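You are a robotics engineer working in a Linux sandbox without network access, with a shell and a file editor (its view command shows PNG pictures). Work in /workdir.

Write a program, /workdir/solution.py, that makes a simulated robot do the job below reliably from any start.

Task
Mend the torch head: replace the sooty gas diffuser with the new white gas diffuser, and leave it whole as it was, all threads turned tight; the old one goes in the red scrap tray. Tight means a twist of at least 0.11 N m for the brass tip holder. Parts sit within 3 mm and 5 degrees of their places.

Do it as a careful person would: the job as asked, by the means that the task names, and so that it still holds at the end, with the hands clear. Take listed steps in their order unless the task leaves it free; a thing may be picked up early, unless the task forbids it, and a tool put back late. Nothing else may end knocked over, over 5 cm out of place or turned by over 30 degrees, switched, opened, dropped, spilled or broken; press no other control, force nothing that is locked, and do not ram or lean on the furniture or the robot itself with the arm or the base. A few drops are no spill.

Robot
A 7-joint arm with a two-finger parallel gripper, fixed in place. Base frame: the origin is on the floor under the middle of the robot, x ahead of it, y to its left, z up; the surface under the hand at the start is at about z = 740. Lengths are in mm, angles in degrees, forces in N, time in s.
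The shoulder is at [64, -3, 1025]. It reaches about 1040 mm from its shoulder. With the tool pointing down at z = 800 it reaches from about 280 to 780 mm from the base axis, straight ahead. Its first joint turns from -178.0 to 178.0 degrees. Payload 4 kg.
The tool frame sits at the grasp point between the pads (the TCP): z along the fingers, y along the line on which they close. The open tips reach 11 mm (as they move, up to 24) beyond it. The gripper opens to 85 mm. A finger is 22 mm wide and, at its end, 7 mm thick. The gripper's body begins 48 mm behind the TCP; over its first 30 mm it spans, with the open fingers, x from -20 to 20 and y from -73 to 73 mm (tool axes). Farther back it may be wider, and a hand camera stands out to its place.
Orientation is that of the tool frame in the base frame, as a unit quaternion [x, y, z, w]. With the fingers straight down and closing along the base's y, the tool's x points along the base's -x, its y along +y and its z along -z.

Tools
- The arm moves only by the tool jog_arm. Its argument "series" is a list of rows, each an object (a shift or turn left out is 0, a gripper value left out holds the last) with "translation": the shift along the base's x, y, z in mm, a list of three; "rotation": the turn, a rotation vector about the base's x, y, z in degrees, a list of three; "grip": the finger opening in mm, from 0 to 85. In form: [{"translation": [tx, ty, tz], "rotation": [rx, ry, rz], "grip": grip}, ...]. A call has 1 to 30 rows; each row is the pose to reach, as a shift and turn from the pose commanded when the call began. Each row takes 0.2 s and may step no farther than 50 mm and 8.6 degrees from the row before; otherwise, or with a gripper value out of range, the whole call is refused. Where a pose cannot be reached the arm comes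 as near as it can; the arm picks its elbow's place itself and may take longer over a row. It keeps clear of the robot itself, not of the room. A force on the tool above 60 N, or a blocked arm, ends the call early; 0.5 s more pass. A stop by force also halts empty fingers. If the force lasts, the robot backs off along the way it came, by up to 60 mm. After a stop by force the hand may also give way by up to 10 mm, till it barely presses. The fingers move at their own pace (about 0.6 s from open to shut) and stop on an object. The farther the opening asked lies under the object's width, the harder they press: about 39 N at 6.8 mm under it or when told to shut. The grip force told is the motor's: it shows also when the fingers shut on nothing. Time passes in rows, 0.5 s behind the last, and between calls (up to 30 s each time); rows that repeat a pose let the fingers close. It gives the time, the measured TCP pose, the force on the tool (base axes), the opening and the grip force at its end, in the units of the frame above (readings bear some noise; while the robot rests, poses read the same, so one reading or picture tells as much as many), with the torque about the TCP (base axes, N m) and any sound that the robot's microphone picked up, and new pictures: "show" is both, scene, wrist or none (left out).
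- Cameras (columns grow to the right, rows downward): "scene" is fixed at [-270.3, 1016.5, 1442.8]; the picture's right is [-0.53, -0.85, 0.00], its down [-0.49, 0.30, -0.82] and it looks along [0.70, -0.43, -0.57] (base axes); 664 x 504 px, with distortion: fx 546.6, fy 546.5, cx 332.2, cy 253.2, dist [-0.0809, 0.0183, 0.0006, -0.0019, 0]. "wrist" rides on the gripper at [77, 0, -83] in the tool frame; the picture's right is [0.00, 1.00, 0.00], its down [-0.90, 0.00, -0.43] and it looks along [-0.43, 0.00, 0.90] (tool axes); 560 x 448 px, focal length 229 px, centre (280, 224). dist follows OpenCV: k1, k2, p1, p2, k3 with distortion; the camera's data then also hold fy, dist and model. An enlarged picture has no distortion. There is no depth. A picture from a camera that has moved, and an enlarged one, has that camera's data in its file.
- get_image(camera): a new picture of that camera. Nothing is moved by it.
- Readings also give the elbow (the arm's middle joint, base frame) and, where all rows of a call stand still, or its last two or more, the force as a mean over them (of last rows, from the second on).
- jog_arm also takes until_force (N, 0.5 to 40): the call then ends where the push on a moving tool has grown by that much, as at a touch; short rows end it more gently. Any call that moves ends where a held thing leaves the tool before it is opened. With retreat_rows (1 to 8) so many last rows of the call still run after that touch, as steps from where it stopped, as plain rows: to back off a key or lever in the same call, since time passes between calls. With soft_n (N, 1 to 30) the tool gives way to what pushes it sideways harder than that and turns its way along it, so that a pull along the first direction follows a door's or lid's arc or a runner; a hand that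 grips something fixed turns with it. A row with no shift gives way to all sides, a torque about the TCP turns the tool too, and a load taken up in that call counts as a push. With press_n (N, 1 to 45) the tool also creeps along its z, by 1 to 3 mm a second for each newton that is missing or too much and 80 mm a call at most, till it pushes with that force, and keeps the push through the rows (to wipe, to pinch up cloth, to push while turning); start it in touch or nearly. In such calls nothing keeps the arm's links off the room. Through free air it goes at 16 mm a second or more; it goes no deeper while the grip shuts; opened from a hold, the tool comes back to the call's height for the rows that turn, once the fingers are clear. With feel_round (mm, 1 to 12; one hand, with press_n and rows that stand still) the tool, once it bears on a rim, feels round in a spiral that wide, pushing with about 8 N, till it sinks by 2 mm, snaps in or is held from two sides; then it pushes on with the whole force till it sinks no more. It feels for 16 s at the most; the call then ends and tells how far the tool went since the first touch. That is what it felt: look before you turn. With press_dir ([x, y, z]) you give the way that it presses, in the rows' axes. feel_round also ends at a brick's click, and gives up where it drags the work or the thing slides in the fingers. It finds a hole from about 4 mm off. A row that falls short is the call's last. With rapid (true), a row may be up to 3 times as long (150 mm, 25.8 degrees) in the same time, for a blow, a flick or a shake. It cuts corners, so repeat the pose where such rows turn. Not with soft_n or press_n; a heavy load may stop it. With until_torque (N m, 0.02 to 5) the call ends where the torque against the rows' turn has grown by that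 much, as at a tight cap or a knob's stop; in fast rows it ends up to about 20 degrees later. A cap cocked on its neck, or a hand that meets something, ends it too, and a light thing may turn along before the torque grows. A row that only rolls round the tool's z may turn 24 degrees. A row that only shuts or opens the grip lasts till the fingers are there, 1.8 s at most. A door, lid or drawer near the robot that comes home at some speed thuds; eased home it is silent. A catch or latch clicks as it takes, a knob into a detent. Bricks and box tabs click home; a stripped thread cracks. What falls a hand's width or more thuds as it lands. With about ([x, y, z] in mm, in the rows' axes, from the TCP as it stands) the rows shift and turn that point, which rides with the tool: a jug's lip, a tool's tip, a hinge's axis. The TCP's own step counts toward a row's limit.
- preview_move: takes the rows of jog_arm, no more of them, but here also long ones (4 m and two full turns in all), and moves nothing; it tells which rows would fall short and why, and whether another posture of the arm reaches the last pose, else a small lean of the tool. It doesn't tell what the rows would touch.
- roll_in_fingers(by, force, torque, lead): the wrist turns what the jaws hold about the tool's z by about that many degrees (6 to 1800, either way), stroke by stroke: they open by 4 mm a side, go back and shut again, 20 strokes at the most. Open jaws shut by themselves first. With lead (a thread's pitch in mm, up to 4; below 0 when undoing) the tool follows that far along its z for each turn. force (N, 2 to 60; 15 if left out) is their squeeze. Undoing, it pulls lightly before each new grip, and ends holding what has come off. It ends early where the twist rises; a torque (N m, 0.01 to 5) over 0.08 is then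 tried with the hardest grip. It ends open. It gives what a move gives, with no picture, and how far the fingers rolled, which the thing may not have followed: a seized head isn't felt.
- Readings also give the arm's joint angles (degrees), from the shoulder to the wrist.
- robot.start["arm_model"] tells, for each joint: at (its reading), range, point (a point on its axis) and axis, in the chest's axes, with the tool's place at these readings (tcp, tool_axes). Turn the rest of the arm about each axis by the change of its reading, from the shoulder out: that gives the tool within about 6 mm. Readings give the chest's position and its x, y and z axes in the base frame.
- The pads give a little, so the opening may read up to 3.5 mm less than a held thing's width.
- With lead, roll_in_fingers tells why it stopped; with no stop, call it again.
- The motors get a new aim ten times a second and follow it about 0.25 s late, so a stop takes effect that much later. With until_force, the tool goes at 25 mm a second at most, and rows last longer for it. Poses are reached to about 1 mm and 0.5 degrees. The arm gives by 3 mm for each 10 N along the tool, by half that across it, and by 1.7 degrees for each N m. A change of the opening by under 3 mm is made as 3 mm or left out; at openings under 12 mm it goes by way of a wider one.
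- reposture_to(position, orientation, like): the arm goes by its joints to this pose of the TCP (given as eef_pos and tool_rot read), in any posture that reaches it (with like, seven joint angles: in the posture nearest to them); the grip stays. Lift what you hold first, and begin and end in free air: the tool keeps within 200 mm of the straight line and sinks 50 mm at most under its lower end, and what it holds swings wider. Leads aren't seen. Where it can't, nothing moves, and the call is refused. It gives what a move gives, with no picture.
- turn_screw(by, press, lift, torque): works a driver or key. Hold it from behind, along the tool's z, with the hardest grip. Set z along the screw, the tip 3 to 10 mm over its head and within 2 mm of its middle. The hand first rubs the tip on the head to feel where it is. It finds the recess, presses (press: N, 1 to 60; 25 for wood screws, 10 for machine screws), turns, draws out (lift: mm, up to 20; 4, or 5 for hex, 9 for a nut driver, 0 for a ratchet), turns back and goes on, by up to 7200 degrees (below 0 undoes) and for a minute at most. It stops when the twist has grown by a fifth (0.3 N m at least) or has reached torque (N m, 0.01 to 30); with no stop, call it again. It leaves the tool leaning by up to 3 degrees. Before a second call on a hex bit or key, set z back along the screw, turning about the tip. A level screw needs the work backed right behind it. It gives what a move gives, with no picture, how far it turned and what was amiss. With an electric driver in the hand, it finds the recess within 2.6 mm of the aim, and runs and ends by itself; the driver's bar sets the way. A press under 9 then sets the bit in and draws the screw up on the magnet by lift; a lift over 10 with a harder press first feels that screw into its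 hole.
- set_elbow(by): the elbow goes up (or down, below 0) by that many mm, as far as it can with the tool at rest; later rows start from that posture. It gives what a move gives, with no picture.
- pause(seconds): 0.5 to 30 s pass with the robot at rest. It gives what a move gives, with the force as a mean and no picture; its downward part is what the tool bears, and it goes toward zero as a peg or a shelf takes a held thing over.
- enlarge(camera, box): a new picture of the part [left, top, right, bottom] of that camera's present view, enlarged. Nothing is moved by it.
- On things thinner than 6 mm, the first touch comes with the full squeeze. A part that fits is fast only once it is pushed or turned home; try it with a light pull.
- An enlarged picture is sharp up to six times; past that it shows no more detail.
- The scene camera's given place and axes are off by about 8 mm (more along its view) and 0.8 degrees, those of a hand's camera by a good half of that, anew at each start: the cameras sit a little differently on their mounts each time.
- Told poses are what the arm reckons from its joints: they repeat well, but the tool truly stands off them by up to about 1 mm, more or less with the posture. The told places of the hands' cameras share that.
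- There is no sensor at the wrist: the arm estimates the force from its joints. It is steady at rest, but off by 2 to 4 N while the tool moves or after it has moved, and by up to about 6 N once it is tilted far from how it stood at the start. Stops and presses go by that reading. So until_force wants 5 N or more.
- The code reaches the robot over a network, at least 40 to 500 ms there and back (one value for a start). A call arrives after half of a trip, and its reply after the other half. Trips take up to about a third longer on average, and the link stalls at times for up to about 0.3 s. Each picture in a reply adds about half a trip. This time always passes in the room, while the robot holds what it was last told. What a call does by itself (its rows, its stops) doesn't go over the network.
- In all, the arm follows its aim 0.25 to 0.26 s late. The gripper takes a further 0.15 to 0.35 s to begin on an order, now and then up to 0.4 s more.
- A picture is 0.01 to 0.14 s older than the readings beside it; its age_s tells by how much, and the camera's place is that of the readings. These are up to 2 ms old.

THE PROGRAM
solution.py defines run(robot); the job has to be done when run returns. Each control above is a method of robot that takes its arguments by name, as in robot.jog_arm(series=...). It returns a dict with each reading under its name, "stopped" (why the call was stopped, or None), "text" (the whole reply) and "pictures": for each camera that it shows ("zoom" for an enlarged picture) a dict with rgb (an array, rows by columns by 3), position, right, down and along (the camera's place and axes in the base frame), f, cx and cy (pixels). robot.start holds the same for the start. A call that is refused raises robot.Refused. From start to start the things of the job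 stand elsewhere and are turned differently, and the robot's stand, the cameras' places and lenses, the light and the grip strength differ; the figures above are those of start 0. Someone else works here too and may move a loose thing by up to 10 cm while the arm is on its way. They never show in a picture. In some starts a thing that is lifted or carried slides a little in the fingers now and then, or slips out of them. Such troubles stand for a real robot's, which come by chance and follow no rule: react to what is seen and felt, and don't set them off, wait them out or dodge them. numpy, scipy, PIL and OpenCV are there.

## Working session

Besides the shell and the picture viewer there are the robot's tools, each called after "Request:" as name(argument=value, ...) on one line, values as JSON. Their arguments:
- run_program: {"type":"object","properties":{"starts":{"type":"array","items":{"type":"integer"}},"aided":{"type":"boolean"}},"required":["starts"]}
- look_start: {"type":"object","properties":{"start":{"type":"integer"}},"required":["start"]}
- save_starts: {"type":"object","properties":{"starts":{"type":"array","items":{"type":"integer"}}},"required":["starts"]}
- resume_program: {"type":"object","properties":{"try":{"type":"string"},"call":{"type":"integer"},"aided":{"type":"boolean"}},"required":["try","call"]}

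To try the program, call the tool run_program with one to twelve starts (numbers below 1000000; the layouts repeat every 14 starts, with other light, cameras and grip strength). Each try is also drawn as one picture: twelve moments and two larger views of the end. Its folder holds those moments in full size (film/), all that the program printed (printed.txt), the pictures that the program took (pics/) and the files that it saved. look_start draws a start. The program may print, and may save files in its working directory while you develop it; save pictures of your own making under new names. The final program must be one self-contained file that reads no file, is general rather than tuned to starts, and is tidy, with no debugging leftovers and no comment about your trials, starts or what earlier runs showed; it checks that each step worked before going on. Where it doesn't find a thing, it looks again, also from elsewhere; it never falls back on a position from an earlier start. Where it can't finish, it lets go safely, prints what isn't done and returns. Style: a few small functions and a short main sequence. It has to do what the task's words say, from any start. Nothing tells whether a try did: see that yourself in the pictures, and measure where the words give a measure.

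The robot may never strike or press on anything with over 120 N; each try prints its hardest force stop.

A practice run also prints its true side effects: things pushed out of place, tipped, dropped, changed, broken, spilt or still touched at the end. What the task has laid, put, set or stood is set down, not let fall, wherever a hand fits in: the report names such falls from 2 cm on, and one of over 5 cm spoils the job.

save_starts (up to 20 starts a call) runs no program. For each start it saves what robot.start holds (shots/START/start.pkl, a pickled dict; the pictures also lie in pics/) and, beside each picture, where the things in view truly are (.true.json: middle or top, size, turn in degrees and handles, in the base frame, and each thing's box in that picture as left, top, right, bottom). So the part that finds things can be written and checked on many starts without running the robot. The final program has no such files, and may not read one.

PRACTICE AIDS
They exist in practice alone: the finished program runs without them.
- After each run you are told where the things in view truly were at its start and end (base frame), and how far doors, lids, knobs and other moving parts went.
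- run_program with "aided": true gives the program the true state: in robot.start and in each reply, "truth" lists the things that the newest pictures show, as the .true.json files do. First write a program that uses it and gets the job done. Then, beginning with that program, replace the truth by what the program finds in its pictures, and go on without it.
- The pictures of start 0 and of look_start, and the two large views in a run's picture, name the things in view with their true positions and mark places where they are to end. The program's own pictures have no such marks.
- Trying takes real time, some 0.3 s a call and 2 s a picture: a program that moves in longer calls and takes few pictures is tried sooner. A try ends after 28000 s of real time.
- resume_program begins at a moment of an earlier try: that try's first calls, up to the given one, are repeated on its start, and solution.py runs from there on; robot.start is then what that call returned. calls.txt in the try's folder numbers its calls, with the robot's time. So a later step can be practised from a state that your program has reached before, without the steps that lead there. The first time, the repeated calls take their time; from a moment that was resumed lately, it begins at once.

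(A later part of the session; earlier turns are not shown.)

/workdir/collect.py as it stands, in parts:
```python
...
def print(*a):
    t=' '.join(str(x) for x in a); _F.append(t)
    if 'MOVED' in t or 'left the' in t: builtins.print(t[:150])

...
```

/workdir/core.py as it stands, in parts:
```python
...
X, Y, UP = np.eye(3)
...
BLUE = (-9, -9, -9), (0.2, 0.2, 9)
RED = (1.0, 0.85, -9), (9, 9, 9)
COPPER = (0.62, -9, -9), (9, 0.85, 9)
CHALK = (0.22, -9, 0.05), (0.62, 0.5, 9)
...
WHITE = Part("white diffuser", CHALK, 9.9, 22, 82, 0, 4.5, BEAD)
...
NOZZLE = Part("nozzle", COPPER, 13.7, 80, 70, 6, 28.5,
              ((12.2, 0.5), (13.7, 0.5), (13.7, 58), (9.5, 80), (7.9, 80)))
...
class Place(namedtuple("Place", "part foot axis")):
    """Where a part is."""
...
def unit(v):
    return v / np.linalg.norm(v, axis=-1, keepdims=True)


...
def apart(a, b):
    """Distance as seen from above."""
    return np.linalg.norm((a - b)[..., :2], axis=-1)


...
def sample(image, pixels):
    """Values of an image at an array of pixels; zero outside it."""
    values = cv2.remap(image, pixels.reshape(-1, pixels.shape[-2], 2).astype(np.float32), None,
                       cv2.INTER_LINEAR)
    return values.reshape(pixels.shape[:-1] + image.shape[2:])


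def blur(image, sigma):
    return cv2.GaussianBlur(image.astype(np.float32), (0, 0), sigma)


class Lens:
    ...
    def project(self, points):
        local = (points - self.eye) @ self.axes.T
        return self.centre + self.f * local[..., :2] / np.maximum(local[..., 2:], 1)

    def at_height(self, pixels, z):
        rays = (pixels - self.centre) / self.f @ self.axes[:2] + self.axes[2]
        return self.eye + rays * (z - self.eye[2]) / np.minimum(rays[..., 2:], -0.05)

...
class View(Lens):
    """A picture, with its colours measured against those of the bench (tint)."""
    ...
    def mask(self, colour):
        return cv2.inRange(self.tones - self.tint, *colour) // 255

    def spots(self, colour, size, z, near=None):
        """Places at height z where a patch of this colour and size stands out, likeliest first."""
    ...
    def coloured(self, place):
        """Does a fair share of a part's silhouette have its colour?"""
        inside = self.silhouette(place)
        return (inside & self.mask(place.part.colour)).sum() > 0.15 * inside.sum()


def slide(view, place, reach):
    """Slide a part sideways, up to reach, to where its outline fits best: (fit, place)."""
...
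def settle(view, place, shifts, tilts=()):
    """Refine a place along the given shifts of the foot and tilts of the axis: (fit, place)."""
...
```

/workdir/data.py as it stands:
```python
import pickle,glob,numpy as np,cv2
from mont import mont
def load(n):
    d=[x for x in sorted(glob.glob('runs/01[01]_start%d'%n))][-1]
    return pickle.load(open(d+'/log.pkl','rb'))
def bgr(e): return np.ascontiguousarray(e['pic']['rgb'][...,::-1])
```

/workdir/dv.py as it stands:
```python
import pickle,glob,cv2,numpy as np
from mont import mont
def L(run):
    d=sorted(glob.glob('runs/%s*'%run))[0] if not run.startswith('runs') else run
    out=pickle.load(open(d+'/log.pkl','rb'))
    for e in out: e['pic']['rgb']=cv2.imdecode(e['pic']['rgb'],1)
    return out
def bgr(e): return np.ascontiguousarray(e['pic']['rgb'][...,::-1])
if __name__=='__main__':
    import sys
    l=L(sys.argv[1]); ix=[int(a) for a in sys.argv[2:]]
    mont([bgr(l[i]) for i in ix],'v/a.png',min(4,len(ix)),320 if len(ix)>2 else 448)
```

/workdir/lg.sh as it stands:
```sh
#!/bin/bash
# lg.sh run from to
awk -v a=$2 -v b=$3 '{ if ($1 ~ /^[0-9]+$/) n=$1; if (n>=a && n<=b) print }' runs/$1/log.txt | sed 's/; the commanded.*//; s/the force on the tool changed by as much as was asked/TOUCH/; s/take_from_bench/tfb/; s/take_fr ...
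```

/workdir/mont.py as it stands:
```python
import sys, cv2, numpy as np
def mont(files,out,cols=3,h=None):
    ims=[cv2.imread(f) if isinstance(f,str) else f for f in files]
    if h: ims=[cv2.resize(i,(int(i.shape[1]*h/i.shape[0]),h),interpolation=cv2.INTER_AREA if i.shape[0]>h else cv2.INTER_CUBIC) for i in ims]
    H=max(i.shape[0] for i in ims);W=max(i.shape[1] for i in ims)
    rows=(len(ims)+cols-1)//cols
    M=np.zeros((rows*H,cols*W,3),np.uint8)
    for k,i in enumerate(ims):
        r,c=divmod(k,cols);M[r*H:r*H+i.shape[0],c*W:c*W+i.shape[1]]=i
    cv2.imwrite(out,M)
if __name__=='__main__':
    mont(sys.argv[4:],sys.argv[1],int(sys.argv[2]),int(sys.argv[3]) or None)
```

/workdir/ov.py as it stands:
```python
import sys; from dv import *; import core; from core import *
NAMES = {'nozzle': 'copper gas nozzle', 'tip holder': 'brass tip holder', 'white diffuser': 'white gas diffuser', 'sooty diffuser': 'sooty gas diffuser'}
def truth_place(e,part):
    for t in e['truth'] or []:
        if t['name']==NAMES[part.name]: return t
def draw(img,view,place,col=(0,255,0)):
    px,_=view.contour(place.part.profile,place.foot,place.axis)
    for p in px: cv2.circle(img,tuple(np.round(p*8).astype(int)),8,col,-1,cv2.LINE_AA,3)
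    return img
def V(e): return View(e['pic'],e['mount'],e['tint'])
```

Request:
run_program(starts=[28,29,30,31,32,33,34,35,36,37,38,39], aided=true)

```text
start 28: the program ran to its end; ended at 580 s after 171 calls; force stops 0; side effects: none; picture: runs/023_start28/film.png
truly, at the start (base frame, mm): white gas diffuser middle [317.0, 655.0, 751.0], turned 110.0 degrees; copper gas nozzle middle [431.0, 467.0, 850.0], turned 45.0 degrees; red scrap tray top [665.0, 233.0, 743.0], turned -45.0 degrees
truly, at the end (base frame, mm): brass tip holder middle [431.0, 467.0, 866.0], turned 22.0 degrees; copper gas nozzle middle [433.0, 468.0, 851.0], turned 56.0 degrees; sooty gas diffuser middle [666.0, 233.0, 755.0], turned 38.0 degrees; red scrap tray top [665.0, 233.0, 743.0], turned -45.0 degrees; peg block middle [233.0, 665.0, 753.0], turned 135.0 degrees; red scrap tray middle [665.0, 233.0, 752.0], turned -45.0 degrees
  91 white [-115  188   11] up [-39, 20, 20, 0]
The torch head is mended.
calls 171 pics 49 cpu 23 real 440

start 29: the program ran to its end; ended at 527 s after 157 calls; force stops 0; side effects: none; picture: runs/023_start29/film.png
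truly, at the start (base frame, mm): white gas diffuser middle [366.0, 445.0, 751.0], turned -120.0 degrees; copper gas nozzle middle [431.0, 467.0, 850.0], turned 45.0 degrees; red scrap tray top [665.0, 233.0, 743.0], turned -45.0 degrees
truly, at the end (base frame, mm): brass tip holder middle [431.0, 467.0, 866.0], turned 19.0 degrees; copper gas nozzle middle [431.0, 467.0, 850.0], turned 40.0 degrees; sooty gas diffuser middle [666.0, 235.0, 755.0], turned 38.0 degrees; red scrap tray top [665.0, 233.0, 743.0], turned -45.0 degrees; peg block middle [233.0, 665.0, 753.0], turned 135.0 degrees; red scrap tray middle [665.0, 233.0, 752.0], turned -45.0 degrees
The torch head is mended.
calls 157 pics 47 cpu 22 real 435

start 30: the program ran to its end; ended at 489 s after 155 calls; force stops 0; side effects: none; picture: runs/023_start30/film.png
truly, at the start (base frame, mm): white gas diffuser middle [628.0, 78.0, 751.0], turned 138.0 degrees; copper gas nozzle middle [535.0, -125.0, 850.0], turned 0.0 degrees; red scrap tray top [535.0, -455.0, 743.0], turned -90.0 degrees
truly, at the end (base frame, mm): brass tip holder middle [535.0, -125.0, 866.0], turned 167.0 degrees; copper gas nozzle middle [535.0, -125.0, 850.0], turned 8.0 degrees; sooty gas diffuser middle [534.0, -454.0, 755.0], turned 15.0 degrees; red scrap tray top [535.0, -455.0, 743.0], turned -90.0 degrees; peg block middle [535.0, 155.0, 753.0], turned 90.0 degrees; red scrap tray middle [535.0, -455.0, 752.0], turned -90.0 degrees
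The torch head is mended.
calls 155 pics 47 cpu 23 real 396

start 31: the program ran to its end; ended at 653 s after 209 calls; force stops 0; side effects: none; picture: runs/023_start31/film.png
truly, at the start (base frame, mm): white gas diffuser middle [504.0, 40.0, 751.0], turned -44.0 degrees; copper gas nozzle middle [585.0, 25.0, 850.0], turned 0.0 degrees; red scrap tray top [585.0, -305.0, 743.0], turned -90.0 degrees
truly, at the end (base frame, mm): brass tip holder middle [585.0, 25.0, 866.0], turned 153.0 degrees; copper gas nozzle middle [586.0, 25.0, 850.0], turned -13.0 degrees; sooty gas diffuser middle [586.0, -305.0, 755.0], turned -25.0 degrees; red scrap tray top [585.0, -305.0, 743.0], turned -90.0 degrees; peg block middle [585.0, 305.0, 753.0], turned 90.0 degrees; red scrap tray middle [585.0, -305.0, 752.0], turned -90.0 degrees
  93 white [68 -3 10] top 1 [0, 0, 0, -35]
  MISS bench 97 white diffuser
  101 white [68 -3 19] top -0 [0, 0, 0, -35]
  MISS bench 105 white diffuser
  109 white [69 -3 22] top -1 [-1, 45, 45, -35]
  MISS bench 113 white diffuser
  119 white [-15 -26  23] top -90 [92, 25, 25, 55]
  MISS bench 123 white diffuser
  134 white [-12  29  10] top -98 [-98, 45, 45, -35]
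  MISS bench 138 white diffuser
The torch head is mended.
calls 209 pics 72 cpu 41 real 484

start 32: the program ran to its end; ended at 515 s after 160 calls; force stops 0; side effects: none; picture: runs/023_start32/film.png
truly, at the start (base frame, mm): white gas diffuser middle [407.0, 469.0, 751.0], turned 160.0 degrees; copper gas nozzle middle [502.0, 396.0, 850.0], turned 45.0 degrees; red scrap tray top [735.0, 162.0, 743.0], turned -45.0 degrees
truly, at the end (base frame, mm): brass tip holder middle [502.0, 396.0, 866.0], turned 36.0 degrees; copper gas nozzle middle [503.0, 396.0, 850.0], turned 34.0 degrees; sooty gas diffuser middle [736.0, 162.0, 755.0], turned 48.0 degrees; red scrap tray top [735.0, 162.0, 743.0], turned -45.0 degrees; peg block middle [304.0, 594.0, 753.0], turned 135.0 degrees; red scrap tray middle [735.0, 162.0, 752.0], turned -45.0 degrees
The torch head is mended.
calls 160 pics 52 cpu 28 real 400

start 33: the program ran to its end; ended at 607 s after 201 calls; force stops 0; side effects: none; picture: runs/023_start33/film.png
truly, at the start (base frame, mm): white gas diffuser middle [166.0, 713.0, 751.0], turned -148.0 degrees; copper gas nozzle middle [467.0, 502.0, 850.0], turned 45.0 degrees; red scrap tray top [700.0, 269.0, 743.0], turned -45.0 degrees
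truly, at the end (base frame, mm): brass tip holder middle [467.0, 502.0, 866.0], turned 19.0 degrees; copper gas nozzle middle [467.0, 502.0, 850.0], turned -27.0 degrees; sooty gas diffuser middle [701.0, 270.0, 755.0], turned 39.0 degrees; red scrap tray top [700.0, 269.0, 743.0], turned -45.0 degrees; peg block middle [269.0, 700.0, 753.0], turned 135.0 degrees; red scrap tray middle [700.0, 269.0, 752.0], turned -45.0 degrees
  SLIP at call 39 [507.3, 342.7, 966.8] 0.0 ['park', 'move']
  84 white [-302  211   11] up [-7, 20, 20, 0]
  149 nozzl [  64 -191   14] top -85 [-80, -35, 55, 0]
  SLIP at call 159 [545.5, 295.8, 872.6] 0.0 ['park', 'rise']
  164 nozzl [  55 -171   14] top -89 [96, 55, -35, 0]
The torch head is mended.
calls 201 pics 51 cpu 23 real 474

start 34: the program ran to its end; ended at 567 s after 167 calls; force stops 0; side effects: none; picture: runs/023_start34/film.png
truly, at the start (base frame, mm): white gas diffuser middle [369.0, 636.0, 751.0], turned 10.0 degrees; copper gas nozzle middle [431.0, 467.0, 850.0], turned 45.0 degrees; red scrap tray top [665.0, 233.0, 743.0], turned -45.0 degrees
truly, at the end (base frame, mm): brass tip holder middle [431.0, 467.0, 866.0], turned 19.0 degrees; copper gas nozzle middle [432.0, 467.0, 850.0], turned 39.0 degrees; sooty gas diffuser middle [666.0, 235.0, 755.0], turned 38.0 degrees; red scrap tray top [665.0, 233.0, 743.0], turned -45.0 degrees; peg block middle [233.0, 665.0, 753.0], turned 135.0 degrees; red scrap tray middle [665.0, 233.0, 752.0], turned -45.0 degrees
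  87 white [-63 169  11] up [26, 20, 20, 0]
The torch head is mended.
calls 167 pics 45 cpu 20 real 460

start 35: the program ran to its end; ended at 574 s after 175 calls; force stops 0; side effects: none; picture: runs/023_start35/film.png
truly, at the start (base frame, mm): white gas diffuser middle [234.0, 764.0, 751.0], turned -108.0 degrees; copper gas nozzle middle [396.0, 502.0, 850.0], turned 45.0 degrees; red scrap tray top [629.0, 269.0, 743.0], turned -45.0 degrees
truly, at the end (base frame, mm): brass tip holder middle [396.0, 502.0, 866.0], turned 28.0 degrees; copper gas nozzle middle [396.0, 502.0, 850.0], turned 39.0 degrees; sooty gas diffuser middle [631.0, 270.0, 755.0], turned 33.0 degrees; red scrap tray top [629.0, 269.0, 743.0], turned -45.0 degrees; peg block middle [198.0, 700.0, 753.0], turned 135.0 degrees; red scrap tray middle [629.0, 269.0, 752.0], turned -45.0 degrees; leaflet middle [422.0, 907.0, 873.0], turned -26.0 degrees
  87 white [-161  264   11] up [-17, 20, 20, 0]
  MISS bench 91 white diffuser
  95 white [-102  228   11] up [-27, 20, 20, 0]
The torch head is mended.
calls 175 pics 48 cpu 21 real 457

start 36: the program ran to its end; ended at 510 s after 148 calls; force stops 0; side effects: none; picture: runs/023_start36/film.png
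truly, at the start (base frame, mm): white gas diffuser middle [667.0, 99.0, 751.0], turned 90.0 degrees; copper gas nozzle middle [585.0, -125.0, 850.0], turned 0.0 degrees; red scrap tray top [585.0, -455.0, 743.0], turned -90.0 degrees
truly, at the end (base frame, mm): brass tip holder middle [585.0, -125.0, 866.0], turned 175.0 degrees; copper gas nozzle middle [586.0, -125.0, 851.0], turned 7.0 degrees; sooty gas diffuser middle [585.0, -454.0, 755.0], turned 14.0 degrees; red scrap tray top [585.0, -455.0, 743.0], turned -90.0 degrees; peg block middle [585.0, 155.0, 753.0], turned 90.0 degrees; red scrap tray middle [585.0, -455.0, 752.0], turned -90.0 degrees
The torch head is mended.
calls 148 pics 41 cpu 18 real 390

start 37: the program ran to its end; ended at 75 s after 68 calls; force stops 0; side effects: none; picture: runs/023_start37/film.png
truly, at the start (base frame, mm): white gas diffuser middle [149.0, 672.0, 751.0], turned -113.0 degrees; brass tip holder middle [431.0, 467.0, 866.0], turned 45.0 degrees; copper gas nozzle middle [431.0, 467.0, 850.0], turned 45.0 degrees; red scrap tray top [665.0, 233.0, 743.0], turned -45.0 degrees; red scrap tray middle [665.0, 233.0, 752.0], turned -45.0 degrees
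truly, at the end (base frame, mm): white gas diffuser middle [149.0, 672.0, 751.0], turned -113.0 degrees; copper gas nozzle middle [431.0, 467.0, 850.0], turned 45.0 degrees; red scrap tray top [665.0, 233.0, 743.0], turned -45.0 degrees; red scrap tray middle [665.0, 233.0, 752.0], turned -45.0 degrees
Stopped: the nozzle is nowhere to be seen. Not done: find the torch, the tray and the white diffuser; pull off the nozzle; unscrew the tip holder; put the sooty diffuser in the tray; fit the white diffuser; screw the tip holder tight; push the nozzle home.
calls 68 pics 51 cpu 9 real 78

start 38: the program ran to its end; ended at 523 s after 165 calls; force stops 0; side effects: none; picture: runs/023_start38/film.png
truly, at the start (base frame, mm): white gas diffuser middle [617.0, 343.0, 751.0], turned 101.0 degrees; copper gas nozzle middle [585.0, -75.0, 850.0], turned 0.0 degrees; red scrap tray top [585.0, -405.0, 743.0], turned -90.0 degrees; red scrap tray middle [585.0, -405.0, 752.0], turned -90.0 degrees
truly, at the end (base frame, mm): brass tip holder middle [585.0, -75.0, 866.0], turned 142.0 degrees; copper gas nozzle middle [585.0, -75.0, 850.0], turned 10.0 degrees; sooty gas diffuser middle [585.0, -407.0, 755.0], turned 9.0 degrees; red scrap tray top [585.0, -405.0, 743.0], turned -90.0 degrees; peg block middle [585.0, 205.0, 753.0], turned 90.0 degrees; red scrap tray middle [585.0, -405.0, 752.0], turned -90.0 degrees
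The torch head is mended.
calls 165 pics 52 cpu 28 real 433

start 39: the program ran to its end; ended at 522 s after 150 calls; force stops 0; side effects: none; picture: runs/023_start39/film.png
truly, at the start (base frame, mm): white gas diffuser middle [438.0, -31.0, 751.0], turned -105.0 degrees; copper gas nozzle middle [535.0, -75.0, 850.0], turned 0.0 degrees; red scrap tray top [535.0, -405.0, 743.0], turned -90.0 degrees
truly, at the end (base frame, mm): brass tip holder middle [535.0, -75.0, 866.0], turned 163.0 degrees; copper gas nozzle middle [536.0, -75.0, 850.0], turned 9.0 degrees; sooty gas diffuser middle [536.0, -405.0, 755.0], turned 10.0 degrees; red scrap tray top [535.0, -405.0, 743.0], turned -90.0 degrees; peg block middle [535.0, 205.0, 753.0], turned 90.0 degrees; red scrap tray middle [535.0, -405.0, 752.0], turned -90.0 degrees; leaflet middle [788.0, 239.0, 873.0], turned -102.0 degrees
The torch head is mended.
calls 150 pics 42 cpu 18 real 403
```

```bash
cd /workdir && ./lg.sh 023_start37 0 24 200; python3 dv.py 023_start37 0 1 2 3 4 5 6 7; ./lg.sh 023_start28 160 172 250
```

```text
  2    4.7    4 search/survey/travel/move 18 [402.9, 455.3, 1039.5] yaw 53 lean 1 F [1.5, -0.3, 0.9] w 85.1 J [64, 37, 23, 56, -14, 88, 9] 
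  4 find_all/find_torch/search/zoom enlarge pic 4
     fit [0.7] None
  5 find_all/find_torch/search/zoom enlarge pic 5
     fit [0.14] None
  6   12.2    9 search/survey/travel/move 16 [-153.0, 323.1, 1040.8] yaw 123 lean 0 F [1.2, 1.8, 0.8] w 85.1 J [74, 27, -74, 93, 26, 79, -27] 
  8 find_all/find_torch/search/zoom enlarge pic 7
     fit [0.07] None
  9 find_all/find_torch/search/zoom enlarge pic 8
     fit [0.17] None
 10   15.1   13 search/survey/travel/move 4 [-89.5, 269.6, 1039.4] yaw 119 lean -0 F [0.7, 1.3, 0.4] w 85.1 J [48, 22, -92, 105, 22, 77, -27] 
 12 find_all/find_torch/search/zoom enlarge pic 10
     fit [0.06] None
 13   19.4   16 search/survey/travel/move 13 [324.7, 424.0, 1039.7] yaw 58 lean -0 F [0.9, 1.3, 1.0] w 85.1 J [26, 41, -66, 71, 37, 90, -28] 
 15 find_all/find_torch/search/zoom enlarge pic 12
     fit [0.66] None
 16   22.6   20 search/survey/travel/move 8 [498.2, 240.4, 1040.2] yaw 29 lean -0 F [1.0, 1.0, 0.7] w 85.1 J [-2, 40, -63, 71, 34, 89, -26] 
 18 find_all/find_torch/search/zoom enlarge pic 14
     fit [0.72] None
 19 find_all/find_torch/search/zoom enlarge pic 15
     fit [0.21] None
 20 find_all/find_torch/search/zoom enlarge pic 16
     fit [0.17] None
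 21 find_all/find_torch/search/zoom enlarge pic 17
     fit [0.23] None
 22   27.1   26 search/survey/travel/move 5 [473.0, 393.0, 1040.1] yaw 44 lean 8 F [0.1, -0.2, 0.9] w 85.1 J [15, 43, -64, 65, 42, 84, -26] 
 24 find_all/find_torch/search/zoom enlarge pic 19
     fit [0.74] None
160  556.6  425 tfb/close_on/grip 1 [511.3, 345.9, 791.7] yaw 30 lean 0 F [0.7, 0.1, 1.9] w 27.6 J [34, 50, -6, 78, 5, 52, -11] 
161  558.2  426 tfb/close_on/shift 4 [511.7, 345.8, 808.4] yaw 30 lean 0 F [1.6, -1.1, -0.4] w 27.6 J [34, 49, -6, 78, 5, 54, -11] 
162  560.8  428 feel_on/travel/rise/shift 8 [511.4, 345.3, 965.8] yaw 30 lean -0 F [0.7, -1.8, 0.9] w 27.6 J [34, 39, -6, 65, 4, 76, -10] 
163  562.5  429 feel_on/travel/move 5 [431.9, 466.9, 964.7] yaw 52 lean 0 F [1.1, -1.4, -0.2] w 27.6 J [46, 44, -12, 57, 8, 79, -4] 
164  568.5  433 push_on/feel_on/shift 28 [432.3, 466.5, 872.9] yaw 52 lean 0 F [1.4, -1.1, -1.6] w 27.6 J [46, 48, -11, 67, 9, 66, -5] ['stopped in row 26: TOUCH
   feel_on True
165  571.9  435 push_on/shift 18 [431.8, 466.9, 862.2] yaw 52 lean 0 F [1.1, -1.4, 4.0] w 27.6 J [46, 48, -11, 68, 9, 64, -5] ['heard: snap', 'stopped in row 13: TOUCH
166  573.0  436 push_on/move 2 [431.7, 467.3, 862.3] yaw 52 lean -0 F [0.2, 1.2, 2.2] w 27.6 J [46, 49, -11, 67, 9, 65, -6] 
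167  574.4  437 push_on/release/grip 1 [432.0, 466.5, 861.9] yaw 52 lean -0 F [0.7, -1.1, 0.5] w 41.6 J [46, 49, -11, 67, 9, 66, -6] 
168  576.1  438 push_on/release/rise/shift 4 [431.3, 466.6, 933.2] yaw 52 lean -0 F [0.5, -0.7, -0.8] w 41.6 J [46, 45, -11, 60, 8, 75, -5] 
169  577.3  438 inspect_torch/travel/move 2 [432.9, 466.0, 933.8] yaw 52 lean 0 F [1.2, -0.7, 0.9] w 41.6 J [46, 45, -11, 61, 8, 75, -5] 
170 locate/inspect_torch/zoom enlarge pic 48
     insp [0.67] nozzle [432.8 467.4 847.9] ax [0.02 0.03 1.  ] err [-0.2 -0.6 -3.1] tilt 3
  LOCATE 170 nozzle [432.8 467.4 847.9] ax [0.02 0.03 1.  ] err [-0.2 -0.6 -3.1] tilt 3
  seated True nozzl -2.5 1.3
171  579.5  440 clear_hand/shift 2 [432.5, 465.8, 1000.8] yaw 52 lean 0 F [0.6, -1.2, -1.6] w 41.6 J [47, 43, -11, 52, 8, 85, -4] 
```

View /workdir/v/a.png

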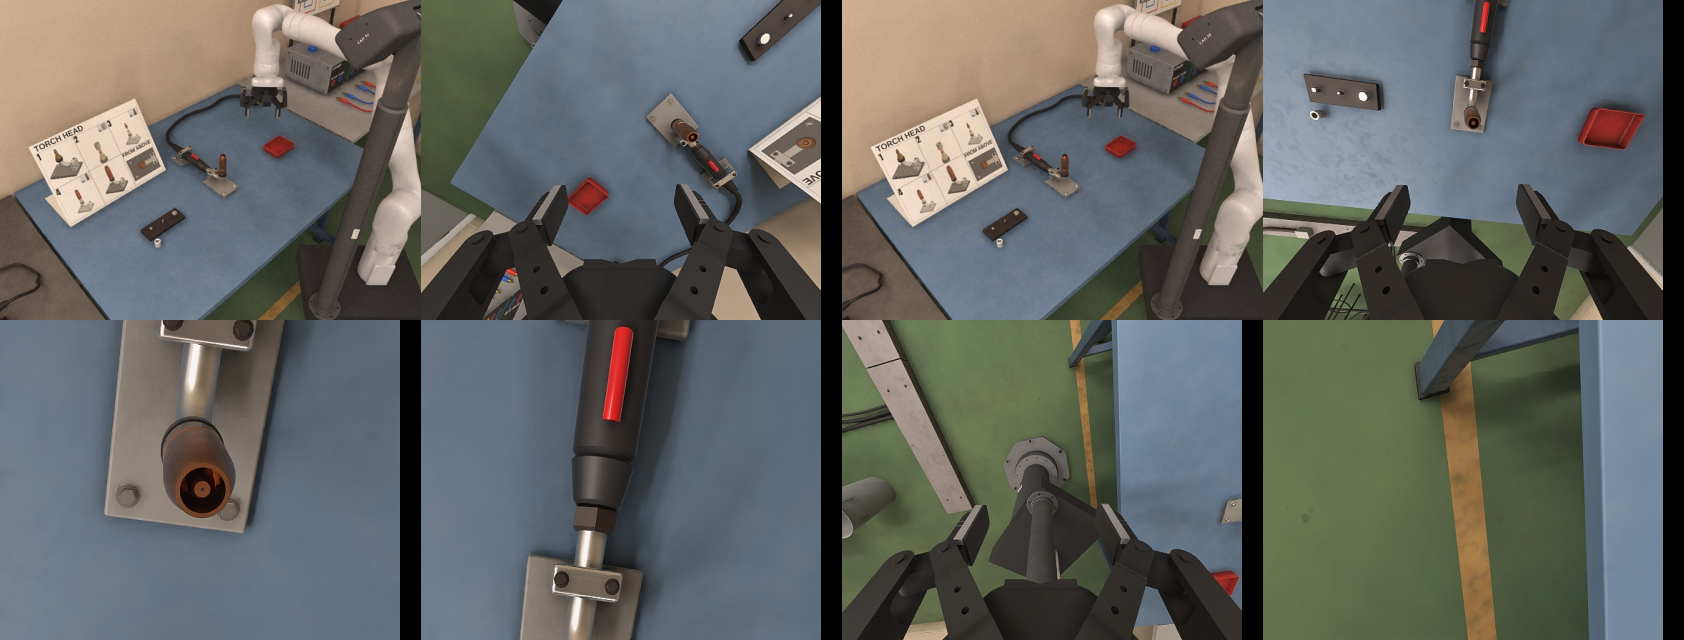

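```bash
cd /workdir && python3 - <<'E'
from ov import *
l=L('023_start37'); e=l[4]; v=V(e); c=np.array([431,467,850.])
p=slide(v,Place(NOZZLE,c-40*UP,UP),20)[1]; f,s=settle(v,p,[X,Y,4*unit(v.eye-p.middle)]); print(f,s.middle-c,v.coloured(s))
E
./lg.sh 023_start31 26 36 200;  ./lg.sh 023_start31 84 102 200; ./lg.sh 023_start31 138 150 200 | grep -v "J \["; python3 dv.py 023_start31 17 18 19 34 35 36 37 38
```

```text
0.7031075898461829 [ -2.82428287  -5.14227621 -14.98617202] True
 27   47.2   38 search/survey/travel/move 7 [485.7, -377.4, 1040.9] yaw -41 lean 44 F [1.6, -1.7, -1.0] w 85.2 J [-23, 13, 23, 111, -28, 14, 26] 
 29 find_all/locate/search/zoom enlarge pic 17
     fit [0.38, 0.24, 0.25] None
 30 find_all/locate/search/zoom enlarge pic 18
     fit [0.41, 0.26, 0.26] None
 31 find_all/locate/search/zoom enlarge pic 19
     fit [0.37, 0.4, 0.27] None
 32 find_all/locate/search/zoom enlarge pic 20
     fit [0.42, 0.41, 0.27] None
 33   57.5   49 search/survey/travel/move 13 [625.9, 68.4, 1041.0] yaw 7 lean 5 F [-0.1, -0.4, 0.1] w 85.2 J [15, 33, 15, 62, -9, 80, 6] 
 35 find_all/locate/search/zoom enlarge pic 22
     fit [0.51, 0.4, 0.39] white diffuser [653.3  19.4 755.5] ax [1. 0. 0.] err [149.3 -20.6   4.5] tilt 0
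  LOCATE 35 white diffuser [653.3  19.4 755.5] ax [1. 0. 0.] err [149.3 -20.6   4.5] tilt 0
 36   61.0   53 find_all/survey/travel/move 3 [569.6, 23.8, 1041.3] yaw 3 lean 0 F [0.4, 0.4, 0.2] w 85.2 J [12, 28, 16, 70, -8, 82, 6] 
 84  285.2  217 scrap/lower/shift 15 [586.0, -304.9, 772.6] yaw -0 lean -0 F [1.5, 0.3, 1.5] w 19.5 J [-31, 56, -1, 68, 1, 56, 30] ['stopped in row 10: TOUCH
 85  286.9  218 scrap/release/grip 1 [586.1, -304.9, 772.5] yaw -0 lean -0 F [1.7, 0.3, 1.0] w 34.4 J [-31, 56, -1, 68, 1, 56, 30] 
 86  289.2  219 scrap/release/rise/shift 7 [585.0, -304.6, 898.4] yaw -0 lean -0 F [0.4, -0.4, 0.3] w 34.4 J [-31, 48, -1, 61, 1, 71, 30] 
 87  291.2  220 search/survey/travel/move 5 [553.2, -285.9, 1041.7] yaw -30 lean 5 F [0.6, 0.5, -0.3] w 34.4 J [-27, 33, 6, 62, -3, 81, 2] 
 89 locate/search/zoom enlarge pic 33
     fit [0.67, 0.29, 0.29] sooty diffuser [ 585.1 -305.   752. ] ax [0. 0. 1.] err [-0.9 -0.  -3. ] tilt 0
  LOCATE 89 sooty diffuser [ 585.1 -305.   752. ] ax [0. 0. 1.] err [-0.9 -0.  -3. ] tilt 0
   tray (array([ 585.12432861, -305.67941284,  745.0410124 ]), 89.93012237548828)
 90  296.0  224 search/survey/travel/move 9 [630.3, 18.6, 1040.7] yaw 2 lean 2 F [-0.3, 0.6, 1.4] w 34.4 J [0, 36, -3, 56, 2, 86, -1] 
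 92 locate/search/zoom enlarge pic 35
     fit [0.38, 0.38, 0.37] None
 93 locate/search/zoom enlarge pic 36
     fit [0.41, 0.47, 0.51] white diffuser [652.4  21.8 750.9] ax [1.   0.05 0.  ] err [148.4 -18.2  -0.1] tilt 0
  LOCATE 93 white diffuser [652.4  21.8 750.9] ax [1.   0.05 0.  ] err [148.4 -18.2  -0.1] tilt 0
   grasp [657.  22. 767.] [3, 0, 0, -35, 26]
 94  301.6  232 tfb/grip 1 [630.2, 18.2, 1041.0] yaw 2 lean 2 F [-0.2, 0.6, 1.5] w 60.5 J [0, 36, -3, 57, 2, 86, -1] 
 95  303.5  232 tfb/travel/move 5 [656.7, 22.3, 898.6] yaw 3 lean 0 F [-0.5, -0.3, 1.3] w 60.5 J [1, 46, -3, 65, 2, 69, -1] 
 96  307.1  234 tfb/shift 2 [657.0, 22.0, 831.6] yaw 3 lean 0 F [1.2, 1.2, 1.8] w 60.5 J [1, 50, -3, 69, 3, 60, -1] 
 97 tfb/zoom enlarge pic 37
     fit [0.21, 0.21] None
  MISS bench 97 white diffuser
 98  309.9  236 survey/travel/rise/shift 4 [656.3, 21.8, 900.0] yaw 3 lean 0 F [3.1, 1.5, 1.6] w 60.5 J [1, 46, -3, 65, 2, 69, -1] 
 99  311.7  237 search/survey/travel/move 5 [630.2, 20.8, 1041.0] yaw 2 lean 1 F [0.4, 1.2, -1.0] w 60.5 J [0, 37, -3, 56, 2, 86, 0] 
101 locate/search/zoom enlarge pic 39
     fit [0.5, 0.5, 0.44] white diffuser [653.1  21.7 760.3] ax [1.   0.03 0.  ] err [149.1 -18.3   9.3] tilt 0
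  LOCATE 101 white diffuser [653.1  21.7 760.3] ax [1.   0.03 0.  ] err [149.1 -18.3   9.3] tilt 0
   grasp [658.  22. 776.] [2, 0, 0, -35, 26]
102  314.8  241 tfb/grip 1 [630.5, 21.0, 1040.4] yaw 2 lean 1 F [0.4, 1.5, -1.2] w 60.5 J [0, 37, -3, 56, 2, 86, 0] 
138 tfb/zoom enlarge pic 56
     fit [0.38, 0.38] None
  MISS bench 138 white diffuser
142 locate/search/zoom enlarge pic 58
     fit [0.36, 0.36, 0.38] None
143 locate/search/zoom enlarge pic 59
     fit [0.46, 0.44, 0.36] None
144 locate/search/zoom enlarge pic 60
     fit [0.42, 0.42, 0.43] None
145 locate/search/zoom enlarge pic 61
     fit [0.7, 0.32, 0.32] white diffuser [503.1  40.  752. ] ax [0. 0. 1.] err [-0.9 -0.   1. ] tilt 0
  LOCATE 145 white diffuser [503.1  40.  752. ] ax [0. 0. 1.] err [-0.9 -0.   1. ] tilt 0
   grasp [503.  40. 769.] [165, 0, 0, 0, 28]
149 tfb/zoom enlarge pic 62
     fit [0.69, 0.69] white diffuser [503.7  39.6 752. ] ax [0. 0. 1.] err [-0.3 -0.4  1. ] tilt 0
```

View /workdir/v/a.png

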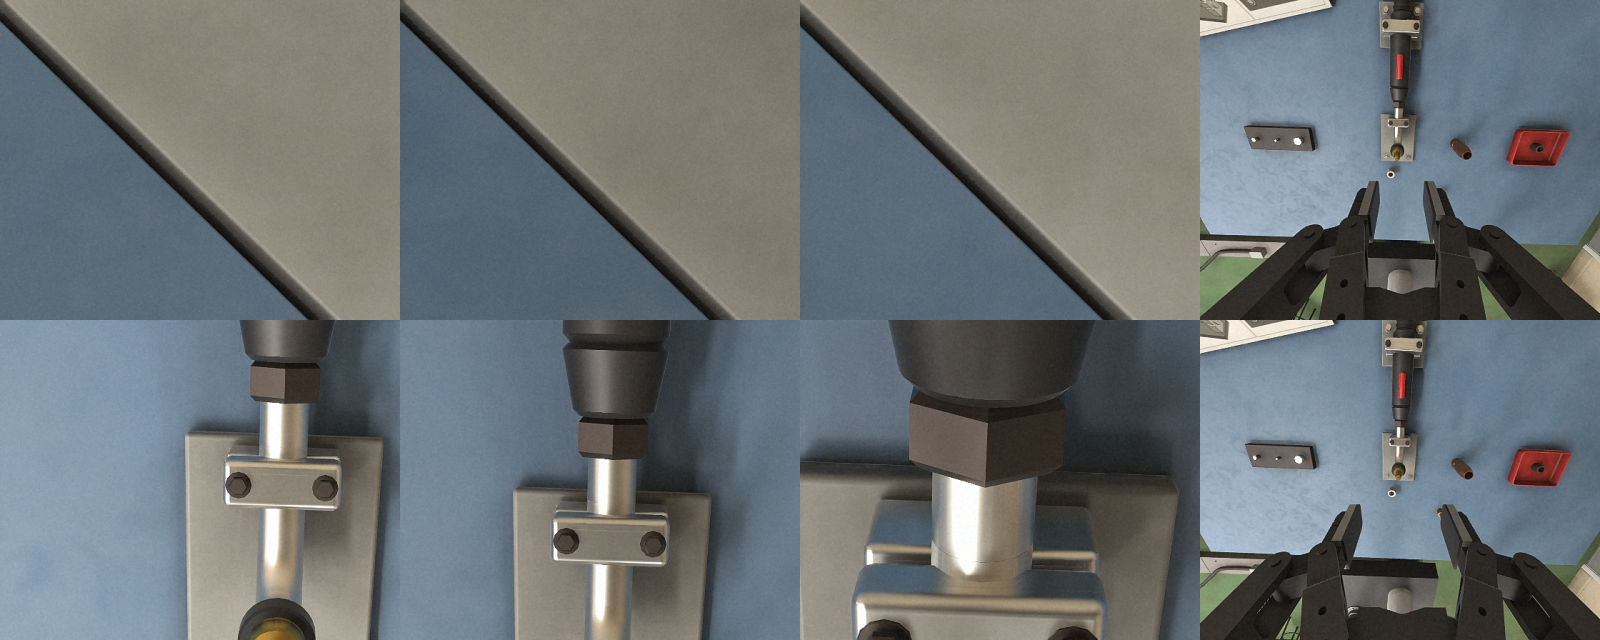

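```bash
cd /workdir && cat t_scene.py; ls shots | wc -l; cat > t_scene2.py <<'E'
import glob,pickle,json
from ov import *
rows=[]
for d in sorted(glob.glob('runs/02[23]*')):
    l=L(d); e=[x for x in l if x['cam']=='scene']; T={t['name']:t for t in l[0]['truth']}
    for part,col,size,h,name,ee in ((NOZZLE,COPPER,80,110,'copper gas nozzle',e[0]),(None,RED,90,25,'red scrap tray',e[2] if len(e)>2 else e[0]),(WHITE,CHALK,22,10,'white gas diffuser',e[3] if len(e)>3 else e[0])):
        v=View(ee['pic'],np.zeros(6)); s=v.spots(col,size,740+h); s=s[apart(s,np.array([0,0,0]))<950][:4]
        t=T.get(name); c=np.array(t.get('centre',t.get('top')))
        scale=v.scale(v.at_height(v.centre,740+h))
        b=sample(blur(v.mask(BLUE),(0.5*size+15)*scale),v.project(s))
        rows.append((name[:6],d[5:],[('T' if apart(x,c)<60 else 'f')+'%.2f'%y for x,y in zip(s,b)]))
for r in sorted(rows): print(*r)
E
python3 t_scene2.py
```

```text
import pickle,json,glob,numpy as np
from core import *
from data import load
np.set_printoptions(precision=0,suppress=True,linewidth=200)
for n in range(14):
    s=pickle.load(open(f'shots/{n}/start.pkl','rb')); L=load(n); T={}
    for e in L[::-1]:
        for t in e['truth'] or []:
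            if 'centre' in t: T[t['name']]=np.array(t['centre'])
    v=View(s['pictures']['scene'],np.zeros(6)); out=[]
    for name,col,size,h in (('copper gas nozzle',COPPER,80,110),('red scrap tray',RED,90,25),('white gas diffuser',CHALK,22,10)):
        sp=v.spots(col,size,740+h); sp=sp[apart(sp,np.array([60,0,0]))<900]
        out.append(apart(sp[:4],T[name]) if name in T else None)
    print(n,v.tint.round(2).tolist(),*out)
14
copper 022_start14 ['T0.66', 'f0.27', 'f0.31', 'f0.26']
copper 022_start15 ['T0.71', 'f0.55', 'f0.69']
copper 022_start16 ['T0.61', 'f0.32', 'f0.00', 'f0.01']
copper 022_start17 ['f0.44', 'T0.63', 'f0.38', 'f0.31']
copper 022_start18 ['T0.55', 'f0.27', 'f0.00', 'f0.00']
copper 022_start19 ['T0.72', 'f0.70', 'f0.74', 'f0.07']
copper 022_start20 ['T0.72', 'f0.10', 'f0.09', 'f0.21']
copper 022_start21 ['f0.27', 'T0.65', 'f0.67', 'f0.71']
copper 022_start22 ['T0.64', 'f0.31', 'f0.20', 'f0.16']
copper 022_start23 ['T0.69', 'f0.22', 'f0.75', 'f0.05']
copper 022_start24 ['T0.67', 'f0.40', 'f0.56', 'f0.15']
copper 022_start25 ['T0.71', 'f0.19', 'f0.04', 'f0.73']
copper 023_start28 ['T0.71', 'f0.21', 'f0.72', 'f0.74']
copper 023_start29 ['T0.72', 'f0.52', 'f0.31', 'f0.14']
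copper 023_start30 ['T0.70', 'f0.20', 'f0.70', 'f0.74']
copper 023_start31 ['T0.69', 'f0.48', 'f0.44', 'f0.13']
copper 023_start32 ['T0.71', 'f0.17', 'f0.03', 'f0.68']
copper 023_start33 ['T0.71', 'f0.75', 'f0.71', 'f0.10']
copper 023_start34 ['T0.72', 'f0.21', 'f0.70', 'f0.73']
copper 023_start35 ['T0.64', 'f0.20', 'f0.59', 'f0.68']
copper 023_start36 ['T0.71', 'f0.21', 'f0.71', 'f0.72']
copper 023_start37 ['T0.69', 'f0.00', 'f0.00', 'f0.19']
copper 023_start38 ['T0.73', 'f0.19', 'f0.03', 'f0.73']
copper 023_start39 ['T0.72', 'f0.20', 'f0.04', 'f0.62']
red sc 022_start14 ['T0.54', 'f0.60']
red sc 022_start15 ['T0.51', 'f0.70']
red sc 022_start16 ['T0.55', 'f0.57']
red sc 022_start17 ['T0.66', 'f0.56']
red sc 022_start18 ['T0.53', 'f0.45']
red sc 022_start19 ['f0.70', 'T0.48']
red sc 022_start20 ['T0.66', 'f0.68']
red sc 022_start21 ['T0.61', 'f0.39']
red sc 022_start22 ['T0.50', 'f0.63']
red sc 022_start23 ['T0.64', 'f0.66']
red sc 022_start24 ['T0.49', 'f0.62']
red sc 022_start25 ['T0.58', 'f0.63']
red sc 023_start28 ['T0.59', 'f0.71']
red sc 023_start29 ['T0.47', 'f0.65']
red sc 023_start30 ['T0.46', 'f0.70']
red sc 023_start31 ['T0.47', 'f0.62']
red sc 023_start32 ['T0.59', 'f0.68']
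red sc 023_start33 ['T0.57', 'f0.68']
red sc 023_start34 ['T0.58', 'f0.69']
red sc 023_start35 ['T0.67', 'f0.54']
red sc 023_start36 ['T0.61', 'f0.70']
red sc 023_start37 ['T0.69', 'f0.68']
red sc 023_start38 ['T0.61', 'f0.70']
red sc 023_start39 ['f0.62', 'T0.51']
white  022_start14 ['f0.56', 'f0.37', 'f0.37', 'f0.44']
white  022_start15 ['f0.49', 'f0.46', 'T0.42', 'f0.33']
white  022_start16 ['T0.88', 'f0.50', 'f0.57', 'f0.44']
white  022_start17 ['T0.73', 'f0.51', 'f0.45', 'f0.40']
white  022_start18 ['T0.87', 'f0.61', 'f0.52', 'f0.30']
white  022_start19 ['T0.80', 'f0.46', 'f0.43', 'f0.47']
white  022_start20 ['T0.82', 'f0.48', 'f0.49', 'f0.41']
white  022_start21 ['T0.85', 'f0.38', 'f0.54', 'f0.49']
white  022_start22 ['T0.88', 'f0.60', 'T0.46', 'f0.42']
white  022_start23 ['T0.78', 'T0.68', 'f0.51', 'f0.43']
white  022_start24 ['f0.58', 'T0.55', 'f0.44', 'f0.34']
white  022_start25 ['T0.84', 'f0.52', 'f0.43', 'f0.56']
white  023_start28 ['T0.71', 'f0.49', 'f0.46', 'f0.42']
white  023_start29 ['f0.43', 'T0.75', 'f0.48', 'T0.42']
white  023_start30 ['T0.85', 'f0.45', 'f0.49', 'f0.51']
white  023_start31 ['f0.91', 'f0.41', 'T0.54', 'T0.82']
white  023_start32 ['T0.83', 'f0.46', 'f0.45', 'f0.48']
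white  023_start33 ['T0.83', 'T0.80', 'f0.49', 'f0.48']
white  023_start34 ['T0.81', 'f0.47', 'f0.50', 'f0.40']
white  023_start35 ['T0.77', 'f0.41', 'f0.42', 'f0.52']
white  023_start36 ['T0.82', 'f0.49', 'f0.49', 'f0.49']
white  023_start37 ['T0.67', 'f0.50', 'f0.42', 'f0.47']
white  023_start38 ['T0.78', 'f0.49', 'f0.49', 'f0.50']
white  023_start39 ['T0.84', 'f0.48', 'f0.47', 'f0.53']
```

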